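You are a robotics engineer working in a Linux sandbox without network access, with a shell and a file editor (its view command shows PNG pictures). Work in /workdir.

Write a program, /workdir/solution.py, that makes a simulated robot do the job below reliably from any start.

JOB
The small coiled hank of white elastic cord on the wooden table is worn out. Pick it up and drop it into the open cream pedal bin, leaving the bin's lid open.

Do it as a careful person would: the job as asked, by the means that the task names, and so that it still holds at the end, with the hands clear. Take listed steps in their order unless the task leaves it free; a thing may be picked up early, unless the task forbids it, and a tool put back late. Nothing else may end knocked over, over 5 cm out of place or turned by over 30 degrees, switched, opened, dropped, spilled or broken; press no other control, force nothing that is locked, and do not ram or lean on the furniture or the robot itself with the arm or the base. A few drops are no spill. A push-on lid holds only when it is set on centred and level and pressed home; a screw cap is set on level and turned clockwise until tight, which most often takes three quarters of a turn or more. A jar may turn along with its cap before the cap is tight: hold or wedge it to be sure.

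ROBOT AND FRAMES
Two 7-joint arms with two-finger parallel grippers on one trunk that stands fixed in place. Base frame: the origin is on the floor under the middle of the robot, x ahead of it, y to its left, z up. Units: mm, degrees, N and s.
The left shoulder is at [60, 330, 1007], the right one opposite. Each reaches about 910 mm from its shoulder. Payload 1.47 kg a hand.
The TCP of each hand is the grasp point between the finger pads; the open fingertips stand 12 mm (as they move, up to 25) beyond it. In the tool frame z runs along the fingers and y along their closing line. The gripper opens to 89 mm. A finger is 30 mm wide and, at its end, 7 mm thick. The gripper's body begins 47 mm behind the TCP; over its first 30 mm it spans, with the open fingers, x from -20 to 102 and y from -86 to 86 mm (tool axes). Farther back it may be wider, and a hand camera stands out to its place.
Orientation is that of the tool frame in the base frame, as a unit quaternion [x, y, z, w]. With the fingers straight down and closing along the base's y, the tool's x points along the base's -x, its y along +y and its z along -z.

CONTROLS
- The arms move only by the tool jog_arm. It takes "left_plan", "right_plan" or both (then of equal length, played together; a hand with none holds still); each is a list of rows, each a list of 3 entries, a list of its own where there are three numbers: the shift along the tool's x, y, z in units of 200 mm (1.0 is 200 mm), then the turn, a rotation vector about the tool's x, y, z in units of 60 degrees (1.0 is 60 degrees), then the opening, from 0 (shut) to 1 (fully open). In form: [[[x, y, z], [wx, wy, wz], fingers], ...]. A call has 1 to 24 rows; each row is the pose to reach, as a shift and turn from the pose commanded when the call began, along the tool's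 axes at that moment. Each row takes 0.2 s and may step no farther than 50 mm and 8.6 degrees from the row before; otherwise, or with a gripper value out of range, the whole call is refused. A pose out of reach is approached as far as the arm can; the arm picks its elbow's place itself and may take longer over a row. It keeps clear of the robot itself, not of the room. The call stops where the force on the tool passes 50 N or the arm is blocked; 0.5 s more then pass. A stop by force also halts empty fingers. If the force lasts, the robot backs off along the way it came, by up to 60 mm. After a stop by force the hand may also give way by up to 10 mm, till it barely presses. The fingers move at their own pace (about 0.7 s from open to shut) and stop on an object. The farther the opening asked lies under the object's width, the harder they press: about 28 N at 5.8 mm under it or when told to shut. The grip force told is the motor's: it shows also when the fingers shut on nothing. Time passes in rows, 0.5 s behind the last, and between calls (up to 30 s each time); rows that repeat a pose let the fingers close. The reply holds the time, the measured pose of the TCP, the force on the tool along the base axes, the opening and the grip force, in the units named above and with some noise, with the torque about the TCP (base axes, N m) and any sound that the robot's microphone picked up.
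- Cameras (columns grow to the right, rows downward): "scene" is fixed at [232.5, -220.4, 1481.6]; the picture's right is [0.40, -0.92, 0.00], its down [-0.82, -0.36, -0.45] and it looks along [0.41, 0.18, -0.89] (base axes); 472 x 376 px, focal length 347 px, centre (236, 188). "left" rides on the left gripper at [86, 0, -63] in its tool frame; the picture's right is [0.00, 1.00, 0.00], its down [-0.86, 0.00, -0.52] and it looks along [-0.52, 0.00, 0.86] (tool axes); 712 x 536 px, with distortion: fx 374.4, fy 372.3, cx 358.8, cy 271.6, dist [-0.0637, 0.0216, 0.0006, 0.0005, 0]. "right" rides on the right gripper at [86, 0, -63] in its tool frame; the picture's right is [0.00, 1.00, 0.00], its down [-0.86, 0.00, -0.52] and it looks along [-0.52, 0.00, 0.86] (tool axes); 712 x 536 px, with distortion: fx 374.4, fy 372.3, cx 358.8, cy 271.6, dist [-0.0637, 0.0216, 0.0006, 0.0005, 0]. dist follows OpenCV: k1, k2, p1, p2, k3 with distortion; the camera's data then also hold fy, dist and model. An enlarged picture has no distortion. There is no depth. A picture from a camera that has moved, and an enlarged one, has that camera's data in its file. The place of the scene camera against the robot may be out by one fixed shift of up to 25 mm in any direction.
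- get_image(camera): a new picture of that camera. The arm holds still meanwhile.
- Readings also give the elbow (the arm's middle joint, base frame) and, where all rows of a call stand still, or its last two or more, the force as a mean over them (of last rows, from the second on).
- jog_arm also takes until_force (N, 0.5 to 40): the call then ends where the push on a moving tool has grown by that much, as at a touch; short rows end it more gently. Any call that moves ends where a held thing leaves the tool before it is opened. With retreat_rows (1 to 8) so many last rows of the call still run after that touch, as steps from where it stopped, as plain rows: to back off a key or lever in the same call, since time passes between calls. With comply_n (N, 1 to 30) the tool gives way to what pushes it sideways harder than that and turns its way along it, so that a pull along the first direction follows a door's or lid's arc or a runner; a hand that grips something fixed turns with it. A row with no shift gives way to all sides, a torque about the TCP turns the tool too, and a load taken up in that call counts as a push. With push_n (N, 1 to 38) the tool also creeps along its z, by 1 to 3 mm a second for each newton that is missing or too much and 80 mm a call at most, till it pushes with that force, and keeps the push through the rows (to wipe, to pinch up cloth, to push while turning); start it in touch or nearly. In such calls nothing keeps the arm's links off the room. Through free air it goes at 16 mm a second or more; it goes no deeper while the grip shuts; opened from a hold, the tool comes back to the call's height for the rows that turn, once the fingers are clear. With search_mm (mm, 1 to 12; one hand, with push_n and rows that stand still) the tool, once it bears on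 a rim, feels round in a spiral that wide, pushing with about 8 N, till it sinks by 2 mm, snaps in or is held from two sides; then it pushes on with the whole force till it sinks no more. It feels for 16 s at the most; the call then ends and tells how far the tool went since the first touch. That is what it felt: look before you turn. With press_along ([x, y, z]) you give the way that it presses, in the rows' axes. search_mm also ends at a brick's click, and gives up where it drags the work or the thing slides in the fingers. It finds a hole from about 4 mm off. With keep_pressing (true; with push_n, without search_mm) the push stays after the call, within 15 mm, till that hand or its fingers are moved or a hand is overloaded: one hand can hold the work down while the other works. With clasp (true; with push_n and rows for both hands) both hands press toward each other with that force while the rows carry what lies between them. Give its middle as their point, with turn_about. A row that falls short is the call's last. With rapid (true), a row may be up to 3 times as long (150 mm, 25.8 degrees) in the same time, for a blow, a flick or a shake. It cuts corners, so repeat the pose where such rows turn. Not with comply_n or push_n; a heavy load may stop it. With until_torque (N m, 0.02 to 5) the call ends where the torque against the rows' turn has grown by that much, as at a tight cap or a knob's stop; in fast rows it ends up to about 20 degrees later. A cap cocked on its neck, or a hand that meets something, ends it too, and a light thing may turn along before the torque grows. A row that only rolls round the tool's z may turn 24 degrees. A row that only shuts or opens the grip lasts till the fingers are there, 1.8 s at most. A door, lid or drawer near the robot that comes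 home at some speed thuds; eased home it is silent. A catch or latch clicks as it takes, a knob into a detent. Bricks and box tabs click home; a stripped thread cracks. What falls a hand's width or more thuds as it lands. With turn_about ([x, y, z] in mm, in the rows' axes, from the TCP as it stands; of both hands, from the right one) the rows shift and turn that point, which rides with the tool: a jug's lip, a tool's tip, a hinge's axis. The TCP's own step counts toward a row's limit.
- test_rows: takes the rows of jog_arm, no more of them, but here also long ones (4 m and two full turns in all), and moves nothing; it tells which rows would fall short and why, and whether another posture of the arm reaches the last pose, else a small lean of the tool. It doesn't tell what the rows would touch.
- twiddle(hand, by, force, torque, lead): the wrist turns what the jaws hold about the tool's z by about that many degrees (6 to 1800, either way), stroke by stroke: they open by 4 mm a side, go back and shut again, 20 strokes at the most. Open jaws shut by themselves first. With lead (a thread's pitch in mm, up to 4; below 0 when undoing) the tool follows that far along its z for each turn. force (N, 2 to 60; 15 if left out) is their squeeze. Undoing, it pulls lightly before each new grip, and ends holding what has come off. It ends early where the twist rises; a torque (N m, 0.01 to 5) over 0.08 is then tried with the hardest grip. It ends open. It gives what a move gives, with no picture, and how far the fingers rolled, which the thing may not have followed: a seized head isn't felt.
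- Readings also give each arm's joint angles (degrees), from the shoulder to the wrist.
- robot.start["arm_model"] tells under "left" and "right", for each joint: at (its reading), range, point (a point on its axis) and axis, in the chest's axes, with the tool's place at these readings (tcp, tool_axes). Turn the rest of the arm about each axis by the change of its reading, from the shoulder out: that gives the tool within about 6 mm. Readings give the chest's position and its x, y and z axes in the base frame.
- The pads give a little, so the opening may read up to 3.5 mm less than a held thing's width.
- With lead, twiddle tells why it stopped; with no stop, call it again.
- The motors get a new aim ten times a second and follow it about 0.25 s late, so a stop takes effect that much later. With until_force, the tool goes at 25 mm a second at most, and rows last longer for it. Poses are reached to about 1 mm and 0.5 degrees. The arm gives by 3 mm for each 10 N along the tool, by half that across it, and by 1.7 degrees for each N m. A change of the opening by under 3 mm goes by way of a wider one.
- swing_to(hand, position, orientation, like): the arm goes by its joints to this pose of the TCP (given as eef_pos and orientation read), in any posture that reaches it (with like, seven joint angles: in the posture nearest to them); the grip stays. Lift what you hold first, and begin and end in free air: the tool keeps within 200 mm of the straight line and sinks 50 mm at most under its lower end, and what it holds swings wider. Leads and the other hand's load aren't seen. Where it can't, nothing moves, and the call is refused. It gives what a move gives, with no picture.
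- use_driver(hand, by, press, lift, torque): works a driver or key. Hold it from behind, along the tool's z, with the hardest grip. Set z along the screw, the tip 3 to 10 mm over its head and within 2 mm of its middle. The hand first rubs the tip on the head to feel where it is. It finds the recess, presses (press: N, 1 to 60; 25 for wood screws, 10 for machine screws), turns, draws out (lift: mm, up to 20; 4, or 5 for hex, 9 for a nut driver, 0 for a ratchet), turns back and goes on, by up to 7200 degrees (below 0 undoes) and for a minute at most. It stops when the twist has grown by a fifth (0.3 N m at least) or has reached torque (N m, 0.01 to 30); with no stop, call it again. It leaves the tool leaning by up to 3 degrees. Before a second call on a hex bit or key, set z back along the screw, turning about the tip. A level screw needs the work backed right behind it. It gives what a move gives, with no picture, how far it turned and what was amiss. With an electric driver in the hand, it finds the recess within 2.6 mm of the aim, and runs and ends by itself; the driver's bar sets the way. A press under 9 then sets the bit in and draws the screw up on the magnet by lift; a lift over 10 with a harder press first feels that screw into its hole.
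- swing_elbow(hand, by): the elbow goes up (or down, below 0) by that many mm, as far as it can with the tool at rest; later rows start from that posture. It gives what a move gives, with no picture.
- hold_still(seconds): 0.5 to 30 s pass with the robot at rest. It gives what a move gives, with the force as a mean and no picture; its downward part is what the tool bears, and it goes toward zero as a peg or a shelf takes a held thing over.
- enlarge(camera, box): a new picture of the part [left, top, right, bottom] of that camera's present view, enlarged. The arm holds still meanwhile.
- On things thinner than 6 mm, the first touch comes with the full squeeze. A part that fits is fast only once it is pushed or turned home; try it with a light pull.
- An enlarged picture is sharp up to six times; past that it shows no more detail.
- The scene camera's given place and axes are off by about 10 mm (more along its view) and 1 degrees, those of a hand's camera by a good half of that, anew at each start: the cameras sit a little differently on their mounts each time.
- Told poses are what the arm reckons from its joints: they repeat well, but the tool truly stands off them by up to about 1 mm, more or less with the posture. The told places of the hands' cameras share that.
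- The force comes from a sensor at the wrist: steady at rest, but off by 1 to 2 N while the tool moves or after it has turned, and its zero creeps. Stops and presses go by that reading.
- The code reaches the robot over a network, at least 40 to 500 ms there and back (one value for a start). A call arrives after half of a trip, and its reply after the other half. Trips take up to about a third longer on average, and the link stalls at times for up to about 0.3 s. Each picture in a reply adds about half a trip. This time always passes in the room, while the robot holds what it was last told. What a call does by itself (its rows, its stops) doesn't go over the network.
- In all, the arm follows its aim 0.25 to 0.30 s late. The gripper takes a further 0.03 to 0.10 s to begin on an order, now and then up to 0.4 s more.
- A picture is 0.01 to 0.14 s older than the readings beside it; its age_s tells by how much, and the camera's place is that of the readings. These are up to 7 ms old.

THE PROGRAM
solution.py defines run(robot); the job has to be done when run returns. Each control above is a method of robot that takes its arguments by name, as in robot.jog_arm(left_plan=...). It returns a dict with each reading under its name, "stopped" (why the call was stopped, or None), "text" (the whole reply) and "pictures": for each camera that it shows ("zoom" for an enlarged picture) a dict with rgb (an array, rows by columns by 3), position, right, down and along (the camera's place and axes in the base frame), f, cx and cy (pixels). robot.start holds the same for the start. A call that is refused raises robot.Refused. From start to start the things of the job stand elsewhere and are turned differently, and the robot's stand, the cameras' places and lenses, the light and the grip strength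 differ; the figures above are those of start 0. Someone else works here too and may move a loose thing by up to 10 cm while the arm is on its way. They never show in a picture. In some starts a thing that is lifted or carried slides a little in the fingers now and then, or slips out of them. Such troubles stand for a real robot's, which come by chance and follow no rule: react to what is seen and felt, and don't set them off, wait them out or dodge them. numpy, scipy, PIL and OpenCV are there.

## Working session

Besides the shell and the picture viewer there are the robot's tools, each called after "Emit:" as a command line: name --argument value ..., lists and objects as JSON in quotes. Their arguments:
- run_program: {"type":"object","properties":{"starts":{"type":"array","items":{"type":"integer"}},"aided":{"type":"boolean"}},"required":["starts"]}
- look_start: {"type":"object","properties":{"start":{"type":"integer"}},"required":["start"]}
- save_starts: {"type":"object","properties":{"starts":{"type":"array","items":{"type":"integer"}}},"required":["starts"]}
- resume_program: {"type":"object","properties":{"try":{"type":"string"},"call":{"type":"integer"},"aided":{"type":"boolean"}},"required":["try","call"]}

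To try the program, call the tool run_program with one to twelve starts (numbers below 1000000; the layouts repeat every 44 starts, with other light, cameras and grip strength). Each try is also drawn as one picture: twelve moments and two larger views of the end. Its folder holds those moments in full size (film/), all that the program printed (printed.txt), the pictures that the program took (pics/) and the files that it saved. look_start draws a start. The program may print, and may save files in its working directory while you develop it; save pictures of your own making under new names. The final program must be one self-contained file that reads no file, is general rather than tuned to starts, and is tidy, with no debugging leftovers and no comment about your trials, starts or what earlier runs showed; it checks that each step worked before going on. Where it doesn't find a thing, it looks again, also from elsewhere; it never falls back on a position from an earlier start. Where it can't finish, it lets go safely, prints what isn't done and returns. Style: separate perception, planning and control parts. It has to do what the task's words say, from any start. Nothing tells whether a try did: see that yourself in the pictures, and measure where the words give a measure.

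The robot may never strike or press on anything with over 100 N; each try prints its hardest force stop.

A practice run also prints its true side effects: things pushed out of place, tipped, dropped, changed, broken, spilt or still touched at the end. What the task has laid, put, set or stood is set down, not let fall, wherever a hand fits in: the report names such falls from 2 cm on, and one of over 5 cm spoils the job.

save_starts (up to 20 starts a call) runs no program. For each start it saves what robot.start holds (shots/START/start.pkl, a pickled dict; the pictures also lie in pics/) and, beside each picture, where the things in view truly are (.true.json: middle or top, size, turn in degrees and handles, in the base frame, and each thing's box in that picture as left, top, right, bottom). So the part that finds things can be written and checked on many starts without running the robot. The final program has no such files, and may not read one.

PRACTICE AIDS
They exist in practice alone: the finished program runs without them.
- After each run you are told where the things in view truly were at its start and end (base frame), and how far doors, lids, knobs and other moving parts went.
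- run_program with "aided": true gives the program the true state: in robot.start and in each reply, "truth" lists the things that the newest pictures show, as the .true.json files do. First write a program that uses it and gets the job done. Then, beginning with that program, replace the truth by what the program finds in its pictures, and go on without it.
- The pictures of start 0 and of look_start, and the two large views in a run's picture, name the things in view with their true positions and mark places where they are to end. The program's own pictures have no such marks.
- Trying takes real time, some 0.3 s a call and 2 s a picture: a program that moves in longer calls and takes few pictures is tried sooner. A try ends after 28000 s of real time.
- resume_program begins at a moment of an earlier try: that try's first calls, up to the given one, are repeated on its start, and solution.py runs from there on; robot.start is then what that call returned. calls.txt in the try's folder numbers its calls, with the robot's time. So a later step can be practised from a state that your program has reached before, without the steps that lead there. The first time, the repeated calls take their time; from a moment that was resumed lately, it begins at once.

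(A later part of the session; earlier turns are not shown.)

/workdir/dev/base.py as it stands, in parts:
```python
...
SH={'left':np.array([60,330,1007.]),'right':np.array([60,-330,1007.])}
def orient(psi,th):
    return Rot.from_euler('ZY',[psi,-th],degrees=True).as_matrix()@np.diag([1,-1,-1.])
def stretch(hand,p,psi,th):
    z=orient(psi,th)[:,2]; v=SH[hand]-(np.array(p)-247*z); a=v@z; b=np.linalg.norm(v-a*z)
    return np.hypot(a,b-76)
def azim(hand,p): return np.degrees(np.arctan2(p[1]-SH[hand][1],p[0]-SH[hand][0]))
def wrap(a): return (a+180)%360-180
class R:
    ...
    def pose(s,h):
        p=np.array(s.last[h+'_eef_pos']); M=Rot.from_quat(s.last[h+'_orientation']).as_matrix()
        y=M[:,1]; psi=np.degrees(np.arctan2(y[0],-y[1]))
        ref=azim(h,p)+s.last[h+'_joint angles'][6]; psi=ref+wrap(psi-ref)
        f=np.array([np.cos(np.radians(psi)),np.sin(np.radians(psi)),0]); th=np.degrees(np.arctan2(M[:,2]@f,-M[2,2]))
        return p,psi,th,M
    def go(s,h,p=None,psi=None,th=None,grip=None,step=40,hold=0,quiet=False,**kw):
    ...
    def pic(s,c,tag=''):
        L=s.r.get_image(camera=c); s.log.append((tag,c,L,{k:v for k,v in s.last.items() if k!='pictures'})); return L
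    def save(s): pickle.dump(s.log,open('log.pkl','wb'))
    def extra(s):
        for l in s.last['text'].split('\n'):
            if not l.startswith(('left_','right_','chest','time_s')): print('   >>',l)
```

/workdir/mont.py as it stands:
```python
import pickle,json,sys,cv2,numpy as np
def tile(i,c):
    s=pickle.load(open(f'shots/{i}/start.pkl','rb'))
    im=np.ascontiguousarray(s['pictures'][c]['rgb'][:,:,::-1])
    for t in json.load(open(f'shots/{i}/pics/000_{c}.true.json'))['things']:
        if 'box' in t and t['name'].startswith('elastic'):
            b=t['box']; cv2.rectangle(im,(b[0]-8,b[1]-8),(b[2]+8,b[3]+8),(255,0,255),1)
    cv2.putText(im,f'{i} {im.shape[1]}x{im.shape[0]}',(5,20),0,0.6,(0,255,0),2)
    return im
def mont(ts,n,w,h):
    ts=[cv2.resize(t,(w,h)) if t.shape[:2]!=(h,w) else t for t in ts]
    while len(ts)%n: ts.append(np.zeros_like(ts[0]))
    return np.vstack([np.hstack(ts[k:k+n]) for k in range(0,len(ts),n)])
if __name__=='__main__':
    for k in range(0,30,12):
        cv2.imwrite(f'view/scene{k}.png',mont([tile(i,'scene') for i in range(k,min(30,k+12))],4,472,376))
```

View /workdir/view/a.png

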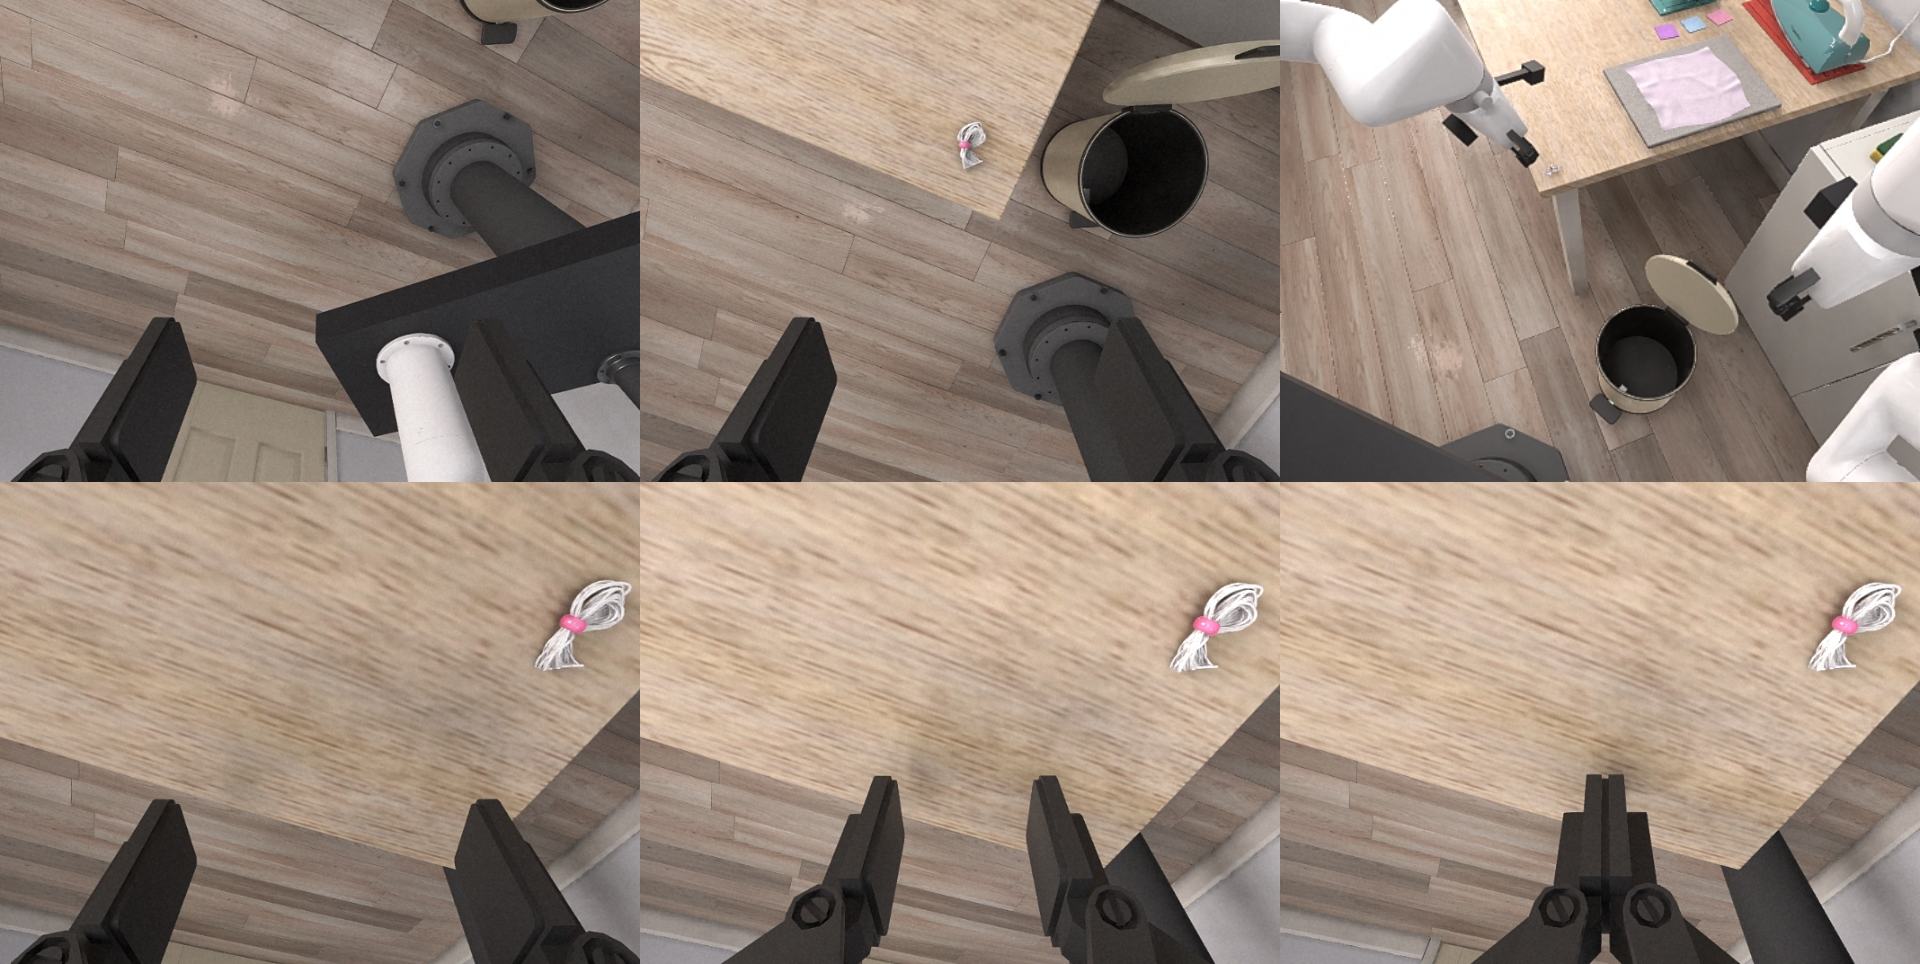

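```bash
cd /workdir; sed -i "s/ref=azim(h,p)+s.last\[h+'_joint angles'\]\[6\]/ref=azim(h,p)+s.last[h+'_joint angles'][6]*(1 if h=='left' else -1)/; s/if not l.startswith(('left_','right_','chest','time_s'))/if not l.startswith(('left_','right_','chest','time_s')) and 'joints allow' not in l/" dev/base.py
cat > dev/e2.py <<'E'
def run(robot):
    r=R(robot)
    r.go('right',[380,-300,1200],90,0)
    r.go('right',[400,-330,1200],0,30)
    for az in (0,-45,-90):
        a=np.radians(az)
        r.go('right',[60+400*np.cos(a),-330+400*np.sin(a),1200],az,65); r.pic('right')
    r.go('left',[400,330,1200],0,30)
    for az in (-20,30,80):
        a=np.radians(az)
        r.go('left',[60+400*np.cos(a),330+400*np.sin(a),1200],az,65); r.pic('left')
    r.go('left',[500,330,1000],0,30)
    r.go('left',[600,100,900],40,80); r.pic('left')
    r.go('left',[560,400,900],-10,80); r.pic('left')
    r.save()
E
cat dev/base.py dev/e2.py > solution.py
```

```text
(no output)
```

Emit:
run_program --starts '[1]' --aided true

```text
start 1: the program ran to its end; ended at 35 s after 21 calls; force stops 0; side effects: none; picture: runs/005_start1/film.png
truly, at the start (base frame, mm): elastic cord hank middle [675.0, 309.0, 753.0], turned -128.0 degrees; pedal bin middle [340.0, -431.0, 172.0], turned 28.0 degrees; cotton square middle [775.0, 34.0, 763.0], its own corners [[671.0, 135.0, 764.0], [669.0, -58.0, 763.0], [866.0, -61.0, 763.0], [868.0, 132.0, 763.0]], 100% lying open; wool pressing mat middle [780.0, 38.0, 756.0], turned -90.0 degrees; stiff felt square middle [815.0, 225.0, 751.0], turned -96.0 degrees; die press lever middle [856.0, 330.0, 881.0], turned to -0.0 degrees (shut 0.0, open 36.0); stiff felt square middle [883.0, 225.0, 751.0], turned -87.0 degrees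; stiff felt square middle [951.0, 225.0, 751.0], turned -78.0 degrees; tailor's chalk middle [711.0, 532.0, 753.0], turned -70.0 degrees
truly, at the end (base frame, mm): elastic cord hank middle [675.0, 309.0, 753.0], turned -128.0 degrees; pedal bin middle [340.0, -431.0, 172.0], turned 28.0 degrees; tailor's chalk middle [711.0, 532.0, 753.0], turned -70.0 degrees; die press lever middle [856.0, 330.0, 881.0], turned to -0.0 degrees (shut 0.0, open 36.0); stiff felt square middle [815.0, 225.0, 751.0], turned -96.0 degrees; stiff felt square middle [883.0, 225.0, 751.0], turned -87.0 degrees; felt offcut middle [822.0, 664.0, 758.0], its own corners [[806.0, 696.0, 757.0], [804.0, 634.0, 757.0], [843.0, 632.0, 758.0], [839.0, 692.0, 758.0]], 100% lying open; felt offcut middle [835.0, 657.0, 756.0], its own corners [[808.0, 690.0, 756.0], [812.0, 618.0, 755.0], [862.0, 620.0, 757.0], [850.0, 693.0, 757.0]], 100% lying open; felt offcut middle [829.0, 678.0, 754.0], its own corners [[790.0, 712.0, 753.0], [788.0, 612.0, 753.0], [862.0, 610.0, 755.0], [861.0, 752.0, 755.0]], 100% lying open; felt offcut middle [841.0, 677.0, 753.0], its own corners [[771.0, 761.0, 751.0], [796.0, 586.0, 751.0], [914.0, 602.0, 754.0], [875.0, 773.0, 753.0]], 100% lying open; felt offcut middle [877.0, 651.0, 756.0], its own corners [[867.0, 670.0, 757.0], [866.0, 628.0, 756.0], [894.0, 634.0, 756.0], [881.0, 671.0, 756.0]], 100% lying open; cotton square middle [775.0, 34.0, 763.0], its own corners [[671.0, 135.0, 764.0], [669.0, -58.0, 763.0], [866.0, -61.0, 763.0], [868.0, 132.0, 763.0]], 100% lying open; wool pressing mat middle [780.0, 38.0, 756.0], turned -90.0 degrees
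truly, parts that move: die press lever turns from 0 (shut) to 36 (open) degrees: -0 at the start, -0 to -0 on the way, -0 at the end
t3.0 right want [ 380. -300. 1200.] 90 0 got [ 380.2 -300.5 1199.9] 89.9 0.1 gap 88.9 gf 0.1 F [0.5, 0.6, -1.4] q [48.8, -29.0, -27.5, 100.9, -13.2, 104.8, -69.1] el [11.9, -422.1, 1286.0] stop None pics []
t6.2 right want [ 400. -330. 1200.] 0 30 got [ 400.2 -329.9 1199.5] -0.1 30.3 gap 88.9 gf 0.0 F [0.4, 1.3, -0.8] q [16.7, -47.4, -8.7, 127.6, -11.8, 69.6, 10.2] el [-111.2, -389.2, 1243.9] stop None pics []
t7.8 right want [ 460. -330. 1200.] 0 65 got [ 459.5 -329.5 1200.9] 0.1 64.7 gap 88.9 gf 0.0 F [-0.6, 1.7, -0.1] q [8.9, -54.5, -9.1, 153.5, -22.2, 16.7, 16.2] el [-145.0, -370.0, 1219.1] stop None pics []
t10.2 right want [ 342.8 -612.8 1200. ] -45 65 got [ 343.  -613.6 1198.3] -44.8 65.1 gap 88.9 gf 0.0 F [-0.9, 1.5, 0.5] q [-30.8, -55.0, -14.3, 153.0, -34.5, 17.7, 24.9] el [-128.1, -233.1, 1217.1] stop None pics []
t12.6 right want [  60. -730. 1200.] -90 65 got [  59.7 -729.1 1200. ] -89.9 64.6 gap 88.9 gf 0.1 F [0.2, 1.5, 1.2] q [-67.5, -56.9, -19.9, 151.1, -47.2, 23.3, 34.3] el [-39.8, -134.8, 1207.9] stop None pics []
t18.9 left want [ 400.  330. 1200.] 0 30 got [ 399.6  329.8 1199.5] -0.2 30.1 gap 88.9 gf 0.0 F [0.5, 0.2, -0.6] q [-58.9, -57.9, 25.3, 124.8, 40.2, 84.3, -35.3] el [-36.1, 128.0, 1202.9] stop None pics []
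t20.7 left want [ 435.9  193.2 1200. ] -20 65 got [ 435.8  192.7 1200.7] -20.0 65.0 gap 88.9 gf 0.2 F [0.6, 0.8, -0.2] q [-41.8, -74.8, 33.5, 147.0, 81.6, 56.9, -53.7] el [-123.0, 128.0, 1125.9] stop None pics []
t23.3 left want [ 406.4  530.  1200. ] 30 65 got [ 406.8  530.6 1198.7] 29.6 64.7 gap 88.9 gf 0.1 F [0.6, 0.2, 0.1] q [-72.5, -63.6, 29.3, 148.3, 69.2, 38.5, -48.8] el [12.0, 91.1, 1178.0] stop None pics []
t26.0 left want [ 129.5  723.9 1200. ] 80 65 got [ 127.8  721.7 1200. ] 80.5 65.1 gap 88.9 gf 0.1 F [0.3, 0.1, 0.3] q [-106.5, -58.5, 22.4, 150.9, 53.0, 25.4, -38.1] el [143.1, 121.0, 1201.0] stop None pics []
t29.6 left want [ 500.  330. 1000.] 0 30 got [ 500.8  329.2 1000.7] 0.0 30.1 gap 88.9 gf 0.0 F [0.3, 0.6, -0.5] q [-70.9, -56.5, 58.3, 142.1, 67.7, 58.0, -46.8] el [27.0, 99.0, 1191.9] stop None pics []
t32.0 left want [600. 100. 900.] 40 80 got [599.9 100.4 899.6] 40.1 80.2 gap 88.9 gf 0.1 F [0.8, 0.0, 0.3] q [-70.7, -110.3, 91.7, 112.4, 42.3, 40.9, 68.4] el [19.0, 54.0, 904.0] stop None pics []
t35.0 left want [560. 400. 900.] -10 80 got [560.9 399.6 899.7] -10.3 80.1 gap 88.9 gf 0.0 F [1.0, 0.3, -0.1] q [-167.6, -45.4, 142.0, 144.2, -28.3, -94.7, 21.9] el [298.7, 310.3, 1183.0] stop None pics []
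```

```bash
cd /workdir; python3 - <<'E'
from mont import *
import glob
fs=[f for f in sorted(glob.glob('runs/005_start1/pics/*.png')) if '/000' not in f]
cv2.imwrite('view/a.png',mont([cv2.imread(f) for f in fs],4,490,369))
E
```

```text
(no output)
```

View /workdir/view/a.png

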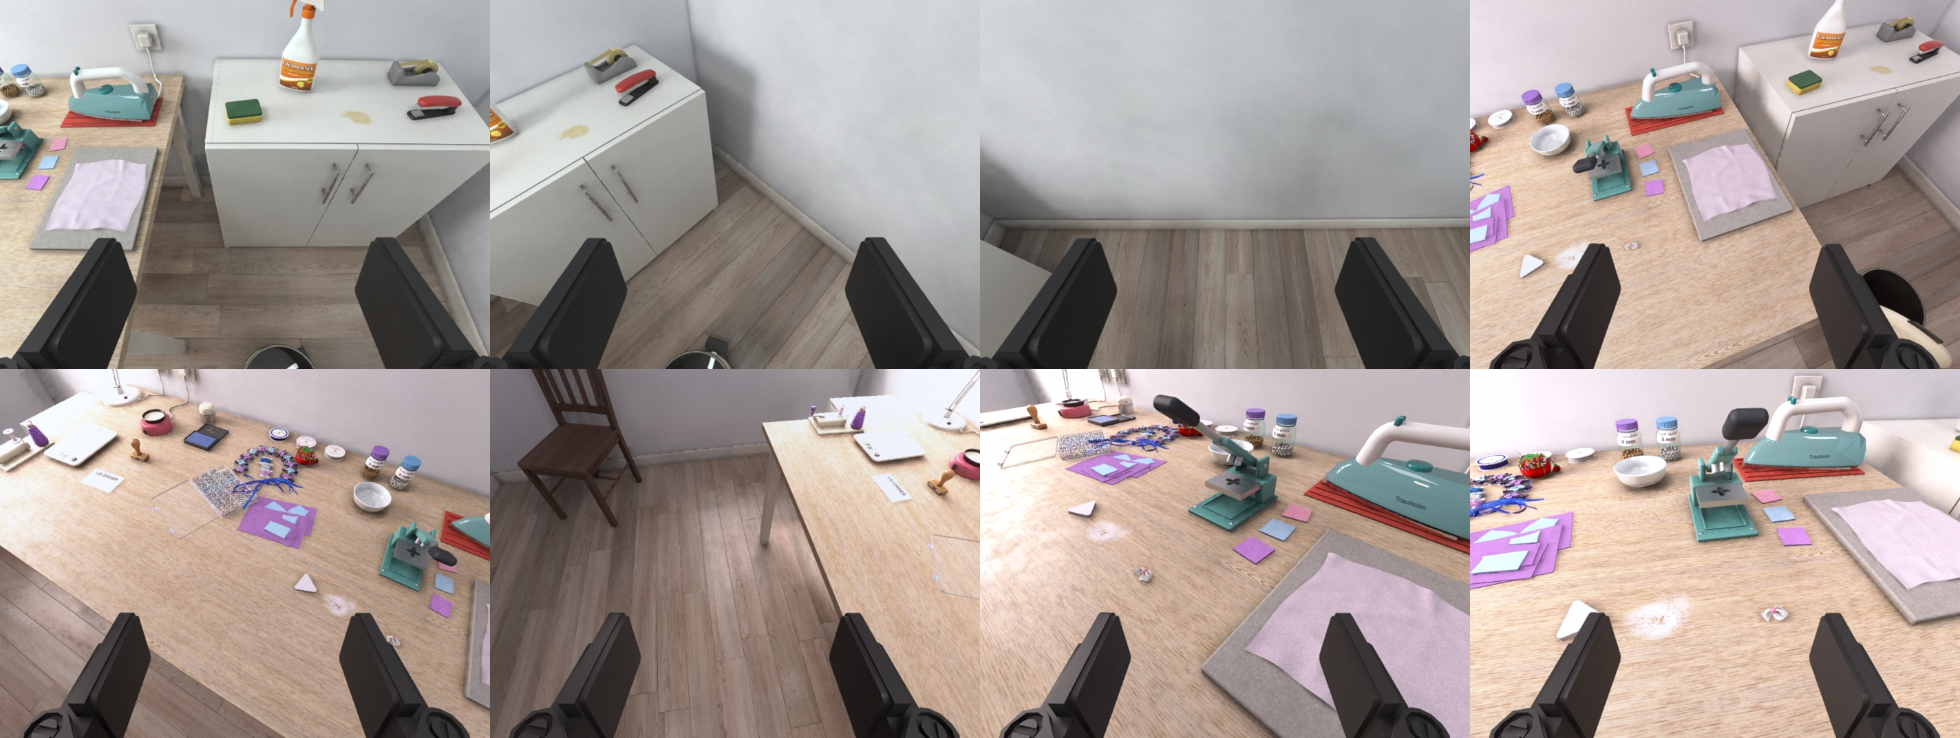

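```bash
cd /workdir; cat > dev/cam.py <<'E'
import numpy as np, cv2, json
def load(f):
    d=json.load(open(f[:-4]+'.json')); d['rgb']=cv2.imread(f)[:,:,::-1].copy(); return d
def KD(c): return np.array([[c['f'],0,c['cx']],[0,c.get('fy',c['f']),c['cy']],[0,0,1.]]),np.array(c.get('dist',[0]*5),float)
def ray(c,u,v):
    K,D=KD(c); x,y=cv2.undistortPoints(np.array([[[u,v]]],float),K,D)[0,0]
    d=x*np.array(c['right'])+y*np.array(c['down'])+np.array(c['along']); return np.array(c['position']),d/np.linalg.norm(d)
def tri(rs):
    A=sum(np.eye(3)-np.outer(d,d) for o,d in rs); b=sum((np.eye(3)-np.outer(d,d))@o for o,d in rs); return np.linalg.solve(A,b)
def onz(c,u,v,z):
    o,d=ray(c,u,v); return o+d*(z-o[2])/d[2]
E
python3 - <<'E'
from dev.cam import *
import glob
np.set_printoptions(precision=0,suppress=True)
fs=[f for f in sorted(glob.glob('runs/005_start1/pics/*.png')) if '/000' not in f]
C=[load(f) for f in fs]; k=712/490
def P(i,x,y): return ray(C[i],(x-490*(i%4))*k,(y-369*(i//4))*k)
print('knob',tri([P(6,1177,408),P(7,1745,423),P(3,1586,164),P(4,441,557)]))
print('knob tip',tri([P(6,1157,400),P(3,1576,166),P(4,453,562)]))
print('press base',onz(C[7],(1700-1470)*k,(541-369)*k,750),onz(C[7],(1759-1470)*k,(539-369)*k,750))
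print('table corner', onz(C[5],(763-490)*k,(422-369)*k,750), onz(C[0],128*k,350*k,750))
print('cab', onz(C[0],206*k,143*k,800), onz(C[1],(706-490)*k,92*k,800),'bottle',onz(C[0],297*k,92*k,800),'wall',onz(C[2],(1200-980)*k,228*k,0))
E
```

```text
knob [785. 333. 930.]
knob tip [760. 333. 950.]
press base [832. 378. 750.] [821. 286. 750.]
table corner [ 401. 1711.  750.] [ 442. -107.  750.]
cab [ 917. -218.  800.] [  898. -1025.   800.] bottle [1139. -486.  800.] wall [  214. -1301.     0.]
```

```bash
cd /workdir; cat > dev/truth.py <<'E'
import json
def truth(i):
    th={}
    for c in ['scene','left','right']:
        for t in json.load(open(f'/workdir/shots/{i}/pics/000_{c}.true.json'))['things']: th.setdefault(t['name'],t)
    return th['elastic cord hank'],th['pedal bin']
E
python3 - <<'E'
from dev.base import *
from dev.truth import *
def gp(H,psi,th):
    t=np.tan(np.radians(max(th,1e-3))); c=(min(30,3.5/t)-3.5*t)/2
    f=np.array([np.cos(np.radians(psi)),np.sin(np.radians(psi)),0])
    return np.array([H[0],H[1],750])-f*c-orient(psi,th)@[-15,0,25]
for i in range(30):
    h,b=truth(i); H=h['centre'];B=b['centre']; o=f'{i:2d} '
    for hand in SH:
        az=azim(hand,H); S=[(stretch(hand,gp(H,az,t),az,t),t) for t in range(0,66,5)]
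        ok=[t for s,t in S if s<640]
        az=azim(hand,B)
        def st(z,t): return stretch(hand,np.array([B[0],B[1],z])-orient(az,t)@[0,0,22],az,t)
        zs=[z for z in range(400,1000,10) if min(st(z,t) for t in range(0,81,5))<640]
        t8=[t for t in range(0,81,5) if st(780,t)<640]
        o+=f"| {hand} tilt {ok[0] if ok else '--':>3} min {min(S)[0]:4.0f} zlow {zs[0] if zs else '---'} t780 {t8[0] if t8 else '--':>3} "
    print(o)
E
```

```text
 0 | left tilt   0 min  453 zlow 440 t780   5 | right tilt  10 min  514 zlow 400 t780   0 
 1 | left tilt   0 min  389 zlow 580 t780  25 | right tilt  -- min  647 zlow 400 t780   0 
 2 | left tilt   0 min  446 zlow 400 t780   0 | right tilt   0 min  410 zlow 400 t780   0 
 3 | left tilt   0 min  288 zlow 400 t780   0 | right tilt  -- min  799 zlow 400 t780   0 
 4 | left tilt  10 min  509 zlow 400 t780   0 | right tilt  30 min  576 zlow 400 t780   0 
 5 | left tilt  15 min  534 zlow 400 t780   0 | right tilt  -- min  717 zlow 400 t780   0 
 6 | left tilt   0 min  452 zlow 630 t780  30 | right tilt  30 min  577 zlow 400 t780   0 
 7 | left tilt  15 min  526 zlow 400 t780   0 | right tilt  40 min  617 zlow 400 t780   0 
 8 | left tilt   0 min  455 zlow 550 t780  20 | right tilt  45 min  625 zlow 400 t780   0 
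 9 | left tilt   0 min  478 zlow 480 t780  10 | right tilt  35 min  603 zlow 400 t780   0 
10 | left tilt   5 min  497 zlow 400 t780   0 | right tilt  25 min  561 zlow 400 t780   0 
11 | left tilt   0 min  320 zlow 610 t780  30 | right tilt  40 min  610 zlow 400 t780   0 
12 | left tilt  15 min  528 zlow 400 t780   0 | right tilt  -- min  735 zlow 400 t780   0 
13 | left tilt  10 min  515 zlow --- t780  -- | right tilt  25 min  564 zlow 400 t780   0 
14 | left tilt   5 min  500 zlow 470 t780  10 | right tilt  15 min  523 zlow 400 t780   0 
15 | left tilt   0 min  194 zlow 710 t780  45 | right tilt   0 min  481 zlow 400 t780   0 
16 | left tilt  45 min  625 zlow 560 t780  20 | right tilt  -- min  741 zlow 400 t780   0 
17 | left tilt  40 min  608 zlow 470 t780  10 | right tilt  -- min  802 zlow 400 t780   0 
18 | left tilt   5 min  505 zlow 400 t780   0 | right tilt  -- min  678 zlow 400 t780   0 
19 | left tilt  15 min  536 zlow 400 t780   0 | right tilt  45 min  618 zlow 400 t780   0 
20 | left tilt   0 min  453 zlow 400 t780   0 | right tilt  50 min  632 zlow 400 t780   0 
21 | left tilt   0 min  447 zlow 400 t780   0 | right tilt  -- min  716 zlow 400 t780   0 
22 | left tilt  20 min  540 zlow 480 t780  10 | right tilt  -- min  726 zlow 400 t780   0 
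23 | left tilt   0 min  267 zlow 710 t780  45 | right tilt  15 min  527 zlow 400 t780   0 
24 | left tilt   0 min  469 zlow 540 t780  20 | right tilt  20 min  553 zlow 400 t780   0 
25 | left tilt  25 min  565 zlow 400 t780   0 | right tilt  50 min  633 zlow 400 t780   0 
26 | left tilt   0 min  318 zlow 570 t780  25 | right tilt  30 min  588 zlow 400 t780   0 
27 | left tilt  10 min  521 zlow 400 t780   0 | right tilt  25 min  567 zlow 400 t780   0 
28 | left tilt  10 min  517 zlow 400 t780   0 | right tilt  40 min  615 zlow 400 t780   0 
29 | left tilt  15 min  525 zlow 400 t780   0 | right tilt  15 min  530 zlow 400 t780   0 
```

```bash
cd /workdir; cat > dev/e3.py <<'E'
def fwd(psi): return np.array([np.cos(np.radians(psi)),np.sin(np.radians(psi)),0])
def gp(H,psi,th):
    t=np.tan(np.radians(max(th,1e-3))); c=(min(30,3.5/t)-3.5*t)/2
    return np.array([H[0],H[1],750])-fwd(psi)*c-orient(psi,th)@[-15,0,25]
def swing(r,h,p,psi,th):
    az=azim(h,p); sg=1 if h=='left' else -1
    r.last=r.r.swing_to(hand=h,position=[float(v) for v in p],orientation=Rot.from_matrix(orient(psi,th)).as_quat().tolist(),like=[-sg*az,15,0,105,0,55,sg*wrap(psi-az)])
    L=r.last; r.extra(); print('swing',L['time_s'],h,p,L[h+'_eef_pos'],L[h+'_joint angles'],L[h+'_elbow'])
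def tr(L,n):
    for t in L.get('truth',[]):
        if t['name']==n: return t
def run(robot):
    r=R(robot)
    hk=r.truth['elastic cord hank']; H=np.array(hk['centre']); B=np.array(r.truth['pedal bin']['centre'])
    def gt(h):
        az=azim(h,H); return next((t for t in range(0,61,5) if stretch(h,gp(H,az,t),az,t)<636),None)
    def rel(h):
        az=azim(h,B)
        for z in range(640,900,10):
            for t in range(0,71,5):
                p=np.array([B[0],B[1],z])-orient(az,t)@[0,0,22]
                if stretch(h,p,az,t)<636 and (t==0 or z>=790): return p,az,t
    opts=[(gt(h)+0.5*rel(h)[2],h) for h in SH if gt(h) is not None and rel(h)]
    h=min(opts)[1]; o='left' if h=='right' else 'right'; sg=1 if o=='left' else -1
    swing(r,o,np.array([330,sg*600,1100.]),sg*45,0)
    az=azim(h,H); P=np.array([H[0],H[1],1000])-fwd(az)*41
    while stretch(h,P,az,31)>600: P-=fwd(az)*10
    swing(r,h,P,az,31)
    hk=tr(r.pic(h,'hover'),hk['name']) or hk; H=np.array(hk['centre'])
    r.pic('scene','hover')
    for k in range(3):
        th=gt(h); psi=azim(h,H)
        if th==0 and not (B[0]==340):
            psi+=(hk['yaw']-psi+90)%180-90
        if B[0]==340: th=30
        G=gp(H,psi,th); z=orient(psi,th)[:,2]
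        r.go(h,G-z*60,psi,th,grip=0.62)
        hk=tr(r.pic(h,'pre'),hk['name']) or hk; H2=np.array(hk['centre'])
        if np.linalg.norm(H2-H)>3: H=H2; print('moved'); continue
        r.go(h,G+[0,0,12],psi,th)
        r.go(h,G-[0,0,8],psi,th,until_force=3,step=3)
        p=r.pose(h)[0]; print('touch dz',p-G)
        hk=tr(r.pic(h,'touch'),hk['name']) or hk; H2=np.array(hk['centre'])
        if np.linalg.norm(H2-H)>5: H=H2; print('moved'); r.go(h,G-z*60); continue
        r.go(h,p+[0,0,3.5*np.cos(np.radians(th))],psi,th)
        r.go(h,grip=0,hold=3)
        print(tr(r.pic(h,'shut'),hk['name']))
        r.go(h,G-z*30+[0,0,50],psi,th,step=20)
        print(tr(r.pic(h,'lift'),hk['name']))
        if r.last[h+'_finger_gap']>3: break
        r.go(h,grip=.62,hold=3); hk=tr(r.pic(h,'again'),hk['name']) or hk; H=np.array(hk['centre'])
    p,az,t=rel(h)
    r.go(h,[p[0],p[1],max(p[2],850)],az,t)
    print(tr(r.pic(h,'overbin'),hk['name']))
    r.go(h,p,az,t); r.pic(h,'rel'); r.pic('scene','rel')
    r.go(h,grip=.62,hold=3); r.pic(h,'dropped')
    r.go(h,[p[0],p[1],850],az,t)
    r.go(h,np.array([B[0],B[1],850])-fwd(az)*41,az,max(t,31)); r.pic(h,'check')
    r.save()
E
cat dev/base.py dev/e3.py > solution.py
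```

```text
(no output)
```

Emit:
run_program --starts '[0,16,15]' --aided true

```text
start 0: the program ran to its end; ended at 40 s after 30 calls; force stops 0; side effects: elastic hank was dropped, not set down; picture: runs/006_start0/film.png
truly, at the start (base frame, mm): elastic cord hank middle [692.0, 70.0, 753.0], turned -63.0 degrees; pedal bin middle [522.0, -218.0, 172.0], turned -109.0 degrees; sponge middle [911.0, -515.0, 816.0]
truly, at the end (base frame, mm): elastic cord hank middle [495.0, -315.0, 27.0], turned 103.0 degrees; pedal bin middle [522.0, -218.0, 172.0], turned -109.0 degrees; pedal bin lid middle [662.0, -266.0, 474.0], turned to 94.0 degrees (shut 0.0, open 94.0)
truly, parts that move: pedal bin lid turns from 0 (shut) to 94 (open) degrees: 94 at the start, 94 to 94 on the way, 94 at the end
ong as the tool got
t22.2 left want [751.8  76.7 769.2] -20 10 got [751.8  76.8 774.2] -20.0 10.0 gap 54.9 gf 0.1 F [-0.3, 0.2, 0.5] q [12.2, 62.1, 14.8, 57.5, -16.5, 52.1, 7.3] el [333.8, 257.1, 1098.9] stop stopped in row 8 (left hand): the force on the tool changed by as much as was asked; the commanded pose now lies on the row's line, as far along as the tool got pics []
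touch dz [ 0.   0.1 -3. ]
t23.4 left want [751.8  76.8 777.6] -20 10 got [751.8  77.4 777.6] -20.5 9.6 gap 54.9 gf 0.1 F [0.1, -0.2, 0.0] q [12.0, 62.2, 15.2, 56.7, -16.2, 53.1, 6.4] el [333.9, 258.1, 1098.8] stop None pics []
t25.0 left want [751.8  77.4 777.6] -20 10 got [751.9  77.1 777.7] -20.5 9.7 gap 18.5 gf 27.8 F [0.0, -0.4, 0.1] q [12.0, 62.3, 15.2, 56.7, -16.2, 53.1, 6.4] el [333.9, 258.1, 1098.8] stop None pics []
{'name': 'elastic cord hank', 'centre': [751.0, 77.0, 754.0], 'size': [30.0, 24.0, 7.0], 'yaw': -60.0, 'tilt': 4, 'foot_top_z': [749.0, 759.0]}
t26.8 left want [746.9  78.5 856.8] -20 10 got [746.2  78.3 855.9] -19.9 9.9 gap 18.5 gf 28.1 F [-0.2, 0.1, -0.9] q [11.8, 54.4, 15.7, 57.8, -14.9, 59.5, 6.6] el [319.2, 261.0, 1135.9] stop None pics []
{'name': 'elastic cord hank', 'centre': [746.0, 78.0, 833.0], 'size': [30.0, 24.0, 7.0], 'yaw': -59.0, 'tilt': 4, 'foot_top_z': [828.0, 838.0]}
t30.6 left want [ 520.8 -216.5  850. ] -50 5 got [ 521.5 -216.4  850.5] -49.7 5.5 gap 18.5 gf 28.0 F [0.1, 0.0, -0.6] q [38.8, 55.9, 21.5, 56.0, -19.9, 65.6, 8.3] el [257.8, 146.0, 1131.1] stop None pics []
{'name': 'elastic cord hank', 'centre': [520.0, -214.0, 827.0], 'size': [30.0, 24.0, 7.0], 'yaw': -89.0, 'tilt': 6, 'foot_top_z': [822.0, 832.0]}
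t32.7 left want [ 520.8 -216.5  811.9] -50 5 got [ 520.4 -217.3  813.2] -49.8 4.9 gap 18.5 gf 27.9 F [0.4, 0.0, -0.6] q [39.0, 58.8, 21.0, 56.7, -20.1, 62.5, 8.5] el [263.2, 142.0, 1116.8] stop None pics []
   >> heard: thud
t35.8 left want [ 520.4 -217.3  813.2] -50 5 got [ 520.4 -217.   811.7] -49.8 4.9 gap 55.1 gf 0.1 F [0.4, -0.1, -0.3] q [39.0, 58.9, 20.9, 56.8, -20.1, 62.4, 8.5] el [262.9, 141.1, 1116.0] stop None pics []
t37.8 left want [ 520.8 -216.5  850. ] -50 5 got [ 521.  -215.5  848.2] -49.8 4.9 gap 55.1 gf 0.1 F [0.7, 0.0, -0.5] q [39.1, 56.4, 21.3, 55.1, -19.3, 66.5, 7.8] el [259.1, 144.0, 1128.0] stop None pics []
t39.5 left want [ 495.6 -186.7  850. ] -50 31 got [ 495.6 -187.   850.3] -50.1 30.9 gap 55.1 gf 0.1 F [0.5, -0.3, -1.0] q [31.2, 33.8, 18.5, 105.1, -31.0, 13.3, 22.3] el [226.2, 210.0, 1223.0] stop None pics []

start 16: the program ran to its end; ended at 27 s after 24 calls; force stops 0; side effects: elastic hank was dropped, not set down; picture: runs/006_start16/film.png
truly, at the start (base frame, mm): elastic cord hank middle [909.0, 168.0, 753.0], turned -164.0 degrees; pedal bin middle [606.0, -255.0, 172.0], turned -69.0 degrees
truly, at the end (base frame, mm): elastic cord hank middle [573.0, -261.0, 26.0], turned 103.0 degrees; pedal bin middle [606.0, -255.0, 172.0], turned -69.0 degrees; cotton square middle [961.0, -135.0, 763.0], its own corners [[959.0, 11.0, 764.0], [822.0, -125.0, 763.0], [958.0, -267.0, 763.0], [1097.0, -131.0, 763.0]], 100% lying open; wool pressing mat middle [967.0, -136.0, 756.0], turned -135.0 degrees; pedal bin lid middle [744.0, -201.0, 474.0], turned to 94.0 degrees (shut 0.0, open 94.0)
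truly, parts that move: pedal bin lid turns from 0 (shut) to 94 (open) degrees: 94 at the start, 94 to 94 on the way, 94 at the end
ne, as far along as the tool got
t12.2 left want [900.3 169.7 769.6] -11 50 got [900.1 170.1 776.1] -10.8 49.9 gap 54.7 gf 0.0 F [0.2, -0.1, 0.9] q [10.7, 77.1, 0.2, 49.9, 1.0, 3.0, -1.1] el [352.1, 274.2, 1021.0] stop stopped in row 6 (left hand): the force on the tool changed by as much as was asked; the commanded pose now lies on the row's line, as far along as the tool got pics []
touch dz [-0.2  0.4 -1.5]
t13.2 left want [900.1 170.1 778.3] -11 50 got [900.2 170.4 778.3] -10.9 49.9 gap 54.7 gf 0.0 F [-0.1, 0.1, 0.0] q [10.7, 76.7, 0.4, 50.3, 1.0, 3.1, -1.1] el [351.9, 274.9, 1023.3] stop None pics []
t14.6 left want [900.2 170.4 778.3] -11 50 got [900.  170.1 778.2] -10.8 50.3 gap 25.6 gf 27.7 F [0.1, -0.1, -0.1] q [10.9, 76.7, -0.2, 50.5, 1.0, 2.5, -0.9] el [352.1, 274.2, 1022.8] stop None pics []
{'name': 'elastic cord hank', 'centre': [909.0, 169.0, 755.0], 'size': [30.0, 24.0, 7.0], 'yaw': -163.0, 'tilt': 7, 'foot_top_z': [750.0, 760.0]}
t16.1 left want [877.7 174.  846.8] -11 50 got [877.7 174.5 846.4] -10.9 49.9 gap 25.6 gf 28.4 F [0.1, 0.2, -0.1] q [10.8, 60.6, 0.0, 68.8, 1.0, 0.7, -1.0] el [336.0, 276.8, 1105.1] stop None pics []
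{'name': 'elastic cord hank', 'centre': [886.0, 173.0, 823.0], 'size': [30.0, 24.0, 7.0], 'yaw': -163.0, 'tilt': 7, 'foot_top_z': [818.0, 828.0]}
t20.3 left want [ 599.7 -248.2  850. ] -47 25 got [ 601.8 -249.1  849.8] -46.9 25.0 gap 25.6 gf 28.4 F [0.6, -0.1, -0.3] q [44.3, 58.3, 4.8, 56.9, -5.7, 40.0, 2.6] el [254.9, 133.9, 1115.8] stop None pics []
{'name': 'elastic cord hank', 'centre': [600.0, -247.0, 825.0], 'size': [30.0, 24.0, 7.0], 'yaw': 163.0, 'tilt': 28, 'foot_top_z': [814.0, 837.0]}
t22.0 left want [ 599.7 -248.2  809.9] -47 25 got [ 598.7 -249.   810.9] -46.9 25.0 gap 25.6 gf 27.6 F [0.8, 0.3, 0.0] q [44.5, 60.9, 4.5, 58.7, -6.1, 35.6, 3.1] el [257.9, 130.0, 1104.1] stop None pics []
   >> heard: thud
t24.9 left want [ 598.7 -249.   810.9] -47 25 got [ 598.8 -248.8  809.5] -46.9 25.0 gap 55.1 gf 0.1 F [0.5, 0.5, 0.4] q [44.5, 61.1, 4.5, 58.7, -6.1, 35.5, 3.1] el [258.0, 130.0, 1103.1] stop None pics []
t26.0 left want [ 599.7 -248.2  850. ] -47 25 got [ 599.2 -247.5  850.5] -46.9 25.0 gap 55.1 gf 0.1 F [0.4, 0.1, -0.2] q [44.2, 57.4, 4.9, 58.5, -5.9, 39.3, 2.8] el [254.2, 135.1, 1121.0] stop None pics []
t26.8 left want [ 578. -225.  850.] -47 31 got [ 578.4 -225.1  849.9] -47.0 31.0 gap 55.1 gf 0.0 F [0.2, 0.2, -0.2] q [43.5, 46.7, 4.3, 81.0, -6.8, 21.5, 4.3] el [238.0, 156.0, 1170.0] stop None pics []

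start 15: the program ran to its end; ended at 34 s after 24 calls; force stops 0; side effects: none; picture: runs/006_start15/film.png
truly, at the start (base frame, mm): elastic cord hank middle [452.0, 266.0, 753.0], turned 1.0 degrees; pedal bin middle [531.0, -401.0, 172.0], turned 128.0 degrees; cotton square middle [675.0, 34.0, 763.0], its own corners [[571.0, 136.0, 764.0], [569.0, -58.0, 763.0], [767.0, -61.0, 763.0], [768.0, 133.0, 763.0]], 100% lying open; wool pressing mat middle [680.0, 38.0, 756.0], turned -90.0 degrees; stiff felt square middle [715.0, 225.0, 751.0], turned -96.0 degrees; die press lever middle [756.0, 330.0, 881.0], turned to -0.0 degrees (shut 0.0, open 36.0); stiff felt square middle [783.0, 225.0, 751.0], turned -87.0 degrees
truly, at the end (base frame, mm): elastic cord hank middle [358.0, 93.0, 752.0], turned -150.0 degrees; pedal bin middle [531.0, -401.0, 172.0], turned 128.0 degrees; pedal bin lid middle [414.0, -492.0, 474.0], turned to 94.0 degrees (shut 0.0, open 94.0); sponge middle [908.0, -320.0, 816.0]; tailor's chalk middle [611.0, 532.0, 753.0], turned -70.0 degrees
truly, parts that move: die press lever turns from 0 (shut) to 36 (open) degrees: -0 at the start, -0 to -0 on the way, -0 at the end; pedal bin lid turns from 0 (shut) to 94 (open) degrees: 94 at the start, 94 to 94 on the way, 94 at the end; left craft cupboard door turns from 0 (shut) to 108 (open) degrees: 0 at the start, 0 to 0 on the way, 0 at the end
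l [239.0, -116.2, 1110.1] stop stopped in row 7 (right hand): the force on the tool changed by as much as was asked; the commanded pose now lies on the row's line, as far along as the tool got pics []
touch dz [ 0.  -0.9 -2.1]
t15.7 right want [450.9 263.4 777.6] 57 5 got [450.7 264.1 777.6] 56.4 4.8 gap 54.7 gf 0.1 F [-0.5, 0.5, 0.4] q [47.3, 59.8, 17.1, 60.1, -17.7, 57.5, 8.1] el [238.1, -115.0, 1111.0] stop None pics []
t17.3 right want [450.7 264.1 777.6] 56 5 got [450.8 263.5 776.9] 56.5 4.8 gap 18.5 gf 27.7 F [-0.1, 0.0, 0.3] q [47.0, 59.8, 17.2, 60.3, -17.6, 57.3, 7.9] el [238.0, -116.0, 1111.1] stop None pics []
{'name': 'elastic cord hank', 'centre': [453.0, 268.0, 754.0], 'size': [30.0, 24.0, 7.0], 'yaw': 11.0, 'tilt': 1, 'foot_top_z': [750.0, 758.0]}
t19.4 right want [449.4 262.1 856.1] 57 5 got [448.9 262.1 856. ] 56.5 5.1 gap 18.5 gf 27.3 F [-0.4, 0.1, 0.1] q [46.9, 53.4, 18.2, 58.7, -16.2, 64.9, 7.2] el [229.0, -124.9, 1141.8] stop None pics []
{'name': 'elastic cord hank', 'centre': [451.0, 267.0, 833.0], 'size': [30.0, 24.0, 7.0], 'yaw': 11.0, 'tilt': 1, 'foot_top_z': [830.0, 837.0]}
   >> stopped in row 11 (right hand): the held thing left the tool; the commanded pose is now the measured one
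t22.5 right want [ 531. -401.  850.] -9 0 got [492.5 -78.6 853.6] 23.0 2.4 gap 0.0 gf 18.4 F [0.4, -2.7, -0.4] q [19.4, 12.9, 11.3, 121.7, -4.2, 43.3, 10.4] el [165.8, -282.1, 1281.0] stop stopped in row 11 (right hand): the held thing left the tool; the commanded pose is now the measured one pics []
{'name': 'elastic cord hank', 'centre': [358.0, 93.0, 752.0], 'size': [30.0, 24.0, 7.0], 'yaw': -150.0, 'tilt': 170, 'foot_top_z': [746.0, 759.0]}
t26.5 right want [ 531. -401.  662.] -9 0 got [ 533.7 -396.   659.2] -8.0 -0.1 gap 0.0 gf 18.3 F [-0.4, 0.4, 0.2] q [-6.8, 37.7, -1.0, 123.9, 3.1, 18.5, -2.5] el [278.9, -357.0, 1207.0] stop None pics []
t29.6 right want [ 533.7 -396.   659.2] -8 -0 got [ 532.5 -396.4  658.1] -8.1 -0.1 gap 55.2 gf 0.1 F [-0.3, 0.3, 0.1] q [-6.1, 37.9, -1.5, 123.9, 2.9, 18.4, -1.9] el [280.1, -355.2, 1205.9] stop None pics []
t31.9 right want [ 531. -401.  850.] -9 0 got [ 532.  -401.6  850.9] -8.6 0.3 gap 55.2 gf 0.0 F [-0.3, 0.2, 0.3] q [-5.3, 10.3, -3.4, 125.0, 0.8, 44.4, -0.6] el [163.1, -343.2, 1286.1] stop None pics []
t33.8 right want [ 490.5 -394.9  850. ] -9 31 got [ 489.8 -395.5  849.8] -8.6 30.5 gap 55.2 gf 0.0 F [-0.5, -0.3, 0.7] q [-8.0, -4.2, -0.9, 159.6, -0.9, -5.9, 0.6] el [90.0, -335.1, 1303.1] stop None pics []
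```

```bash
cd /workdir; python3 - <<'E'
s=open('dev/e3.py').read()
s=s.replace("h=min(opts)[1];","h='right';")
i=s.index("    p,az,t=rel(h)\n")
s=s[:i]+'''    az=azim(h,B)
    r.go(h,[B[0],B[1],850],az,0)
    r.pic(h,'overbin')
    r.go(h,[B[0],B[1],650],az,0); r.pic(h,'rel')
    r.go(h,[B[0],B[1],400],az,0); r.pic(h,'rel'); r.pic('scene','rel')
    r.go(h,grip=.62,hold=3); r.pic(h,'dropped')
    r.go(h,[B[0],B[1],850],az,0)
    r.save()
'''
open('dev/e4.py','w').write(s)
E
cat dev/base.py dev/e4.py > solution.py
```

```text
(no output)
```

Emit:
run_program --starts '[2]' --aided true

```text
start 2: the program ran to its end; ended at 36 s after 30 calls; force stops 0; side effects: none; picture: runs/007_start2/film.png
truly, at the start (base frame, mm): elastic cord hank middle [627.0, -39.0, 753.0], turned -151.0 degrees; pedal bin middle [407.0, -91.0, 172.0], turned 49.0 degrees
truly, at the end (base frame, mm): elastic cord hank middle [388.0, -72.0, 26.0], turned -128.0 degrees; pedal bin middle [407.0, -91.0, 172.0], turned 49.0 degrees; pedal bin lid middle [296.0, 7.0, 474.0], turned to 94.0 degrees (shut 0.0, open 94.0)
truly, parts that move: pedal bin lid turns from 0 (shut) to 94 (open) degrees: 94 at the start, 94 to 94 on the way, 94 at the end; pedal turns from 0 (shut) to 6 (open) degrees: -0 at the start, -0 to -0 on the way, -0 at the end
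, 54.2, -8.4] el [264.0, -188.1, 1171.1] stop None pics []
   >> stopped in row 7 (right hand): the force on the tool changed by as much as was asked; the commanded pose now lies on the row's line, as far along as the tool got
t19.2 right want [598.  29. 767.] 41 0 got [598.1  29.5 772.1] 40.9 0.0 gap 54.7 gf 0.1 F [0.0, 0.4, 0.7] q [35.4, 47.7, -2.3, 79.8, 2.1, 52.5, -8.4] el [266.9, -186.0, 1166.1] stop stopped in row 7 (right hand): the force on the tool changed by as much as was asked; the commanded pose now lies on the row's line, as far along as the tool got pics []
touch dz [ 0.1  0.5 -2.9]
t21.0 right want [598.1  29.5 775.6] 41 0 got [598.1  29.4 775.1] 41.3 0.0 gap 54.7 gf 0.0 F [-0.3, 0.0, -0.2] q [35.3, 47.4, -2.2, 79.8, 2.0, 52.8, -8.8] el [266.0, -186.1, 1167.0] stop None pics []
t22.9 right want [598.1  29.4 775.1] 41 0 got [598.   29.4 775.3] 41.3 0.0 gap 23.1 gf 24.3 F [-0.2, 0.3, 0.5] q [35.3, 47.4, -2.2, 79.8, 2.0, 52.9, -8.8] el [266.0, -186.1, 1167.0] stop None pics []
{'name': 'elastic cord hank', 'centre': [598.0, 29.0, 754.0], 'size': [30.0, 24.0, 7.0], 'yaw': -141.0, 'tilt': 3, 'foot_top_z': [750.0, 758.0]}
t24.5 right want [598.  29. 855.] 41 0 got [597.   28.5 854.5] 41.0 0.1 gap 23.1 gf 24.4 F [-0.2, 0.3, -0.2] q [35.2, 40.7, -2.1, 77.5, 1.6, 61.8, -8.1] el [250.1, -198.1, 1195.1] stop None pics []
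{'name': 'elastic cord hank', 'centre': [597.0, 28.0, 834.0], 'size': [30.0, 24.0, 7.0], 'yaw': -141.0, 'tilt': 2, 'foot_top_z': [829.0, 838.0]}
t26.6 right want [407. -91. 850.] 35 0 got [406.8 -91.  850.7] 34.8 -0.3 gap 23.1 gf 23.9 F [0.1, 0.2, -0.1] q [36.8, 1.2, -2.3, 136.5, 0.2, 42.6, -0.4] el [108.1, -297.1, 1299.0] stop None pics []
t28.7 right want [407. -91. 650.] 35 0 got [408.7 -90.1 649.9] 34.2 0.1 gap 23.1 gf 24.2 F [-0.1, 0.4, -0.1] q [35.4, 34.3, -0.6, 135.3, 1.5, 10.2, -0.8] el [229.9, -209.8, 1219.0] stop None pics []
t31.0 right want [407. -91. 400.] 35 0 got [406.6 -91.  400.3] 34.7 0.2 gap 23.1 gf 23.6 F [-0.2, 0.4, -0.2] q [34.3, 82.2, 0.3, 102.9, 0.8, -5.3, -1.2] el [306.1, -161.7, 995.1] stop None pics []
   >> heard: thud
t32.8 right want [406.6 -91.  400.3] 35 0 got [406.2 -91.3 400. ] 34.7 0.1 gap 54.7 gf 0.0 F [0.1, 0.4, -0.2] q [34.3, 82.2, 0.3, 102.9, 0.8, -5.3, -1.2] el [306.1, -161.7, 995.1] stop None pics []
t36.2 right want [407. -91. 850.] 35 0 got [405.8 -89.3 850.1] 34.7 0.1 gap 54.7 gf 0.1 F [-0.2, 0.3, -0.1] q [39.0, 1.1, -4.0, 136.8, -0.6, 42.1, 0.8] el [107.1, -295.9, 1299.1] stop None pics []
```

```bash
cd /workdir; tail -12 runs/007_start2/calls.txt; cat > dev/e5.py <<'E'
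def run(robot):
    r=R(robot); h='right'; r.grip[h]=0
    r.go(h,[407,-91,ZREL],35,0,hold=1)
    r.go(h,grip=.62,hold=3)
    r.go(h,[407,-91,800],35,0)
E
(cat dev/base.py; echo ZREL=520; cat dev/e5.py) > solution.py
```

```text
19 24.5 s jog_arm
20 24.6 s get_image
21 26.6 s jog_arm
22 26.7 s get_image
23 28.7 s jog_arm
24 28.8 s get_image
25 31.0 s jog_arm
26 31.1 s get_image
27 31.3 s get_image
28 32.8 s jog_arm
29 32.9 s get_image
30 36.2 s jog_arm
```

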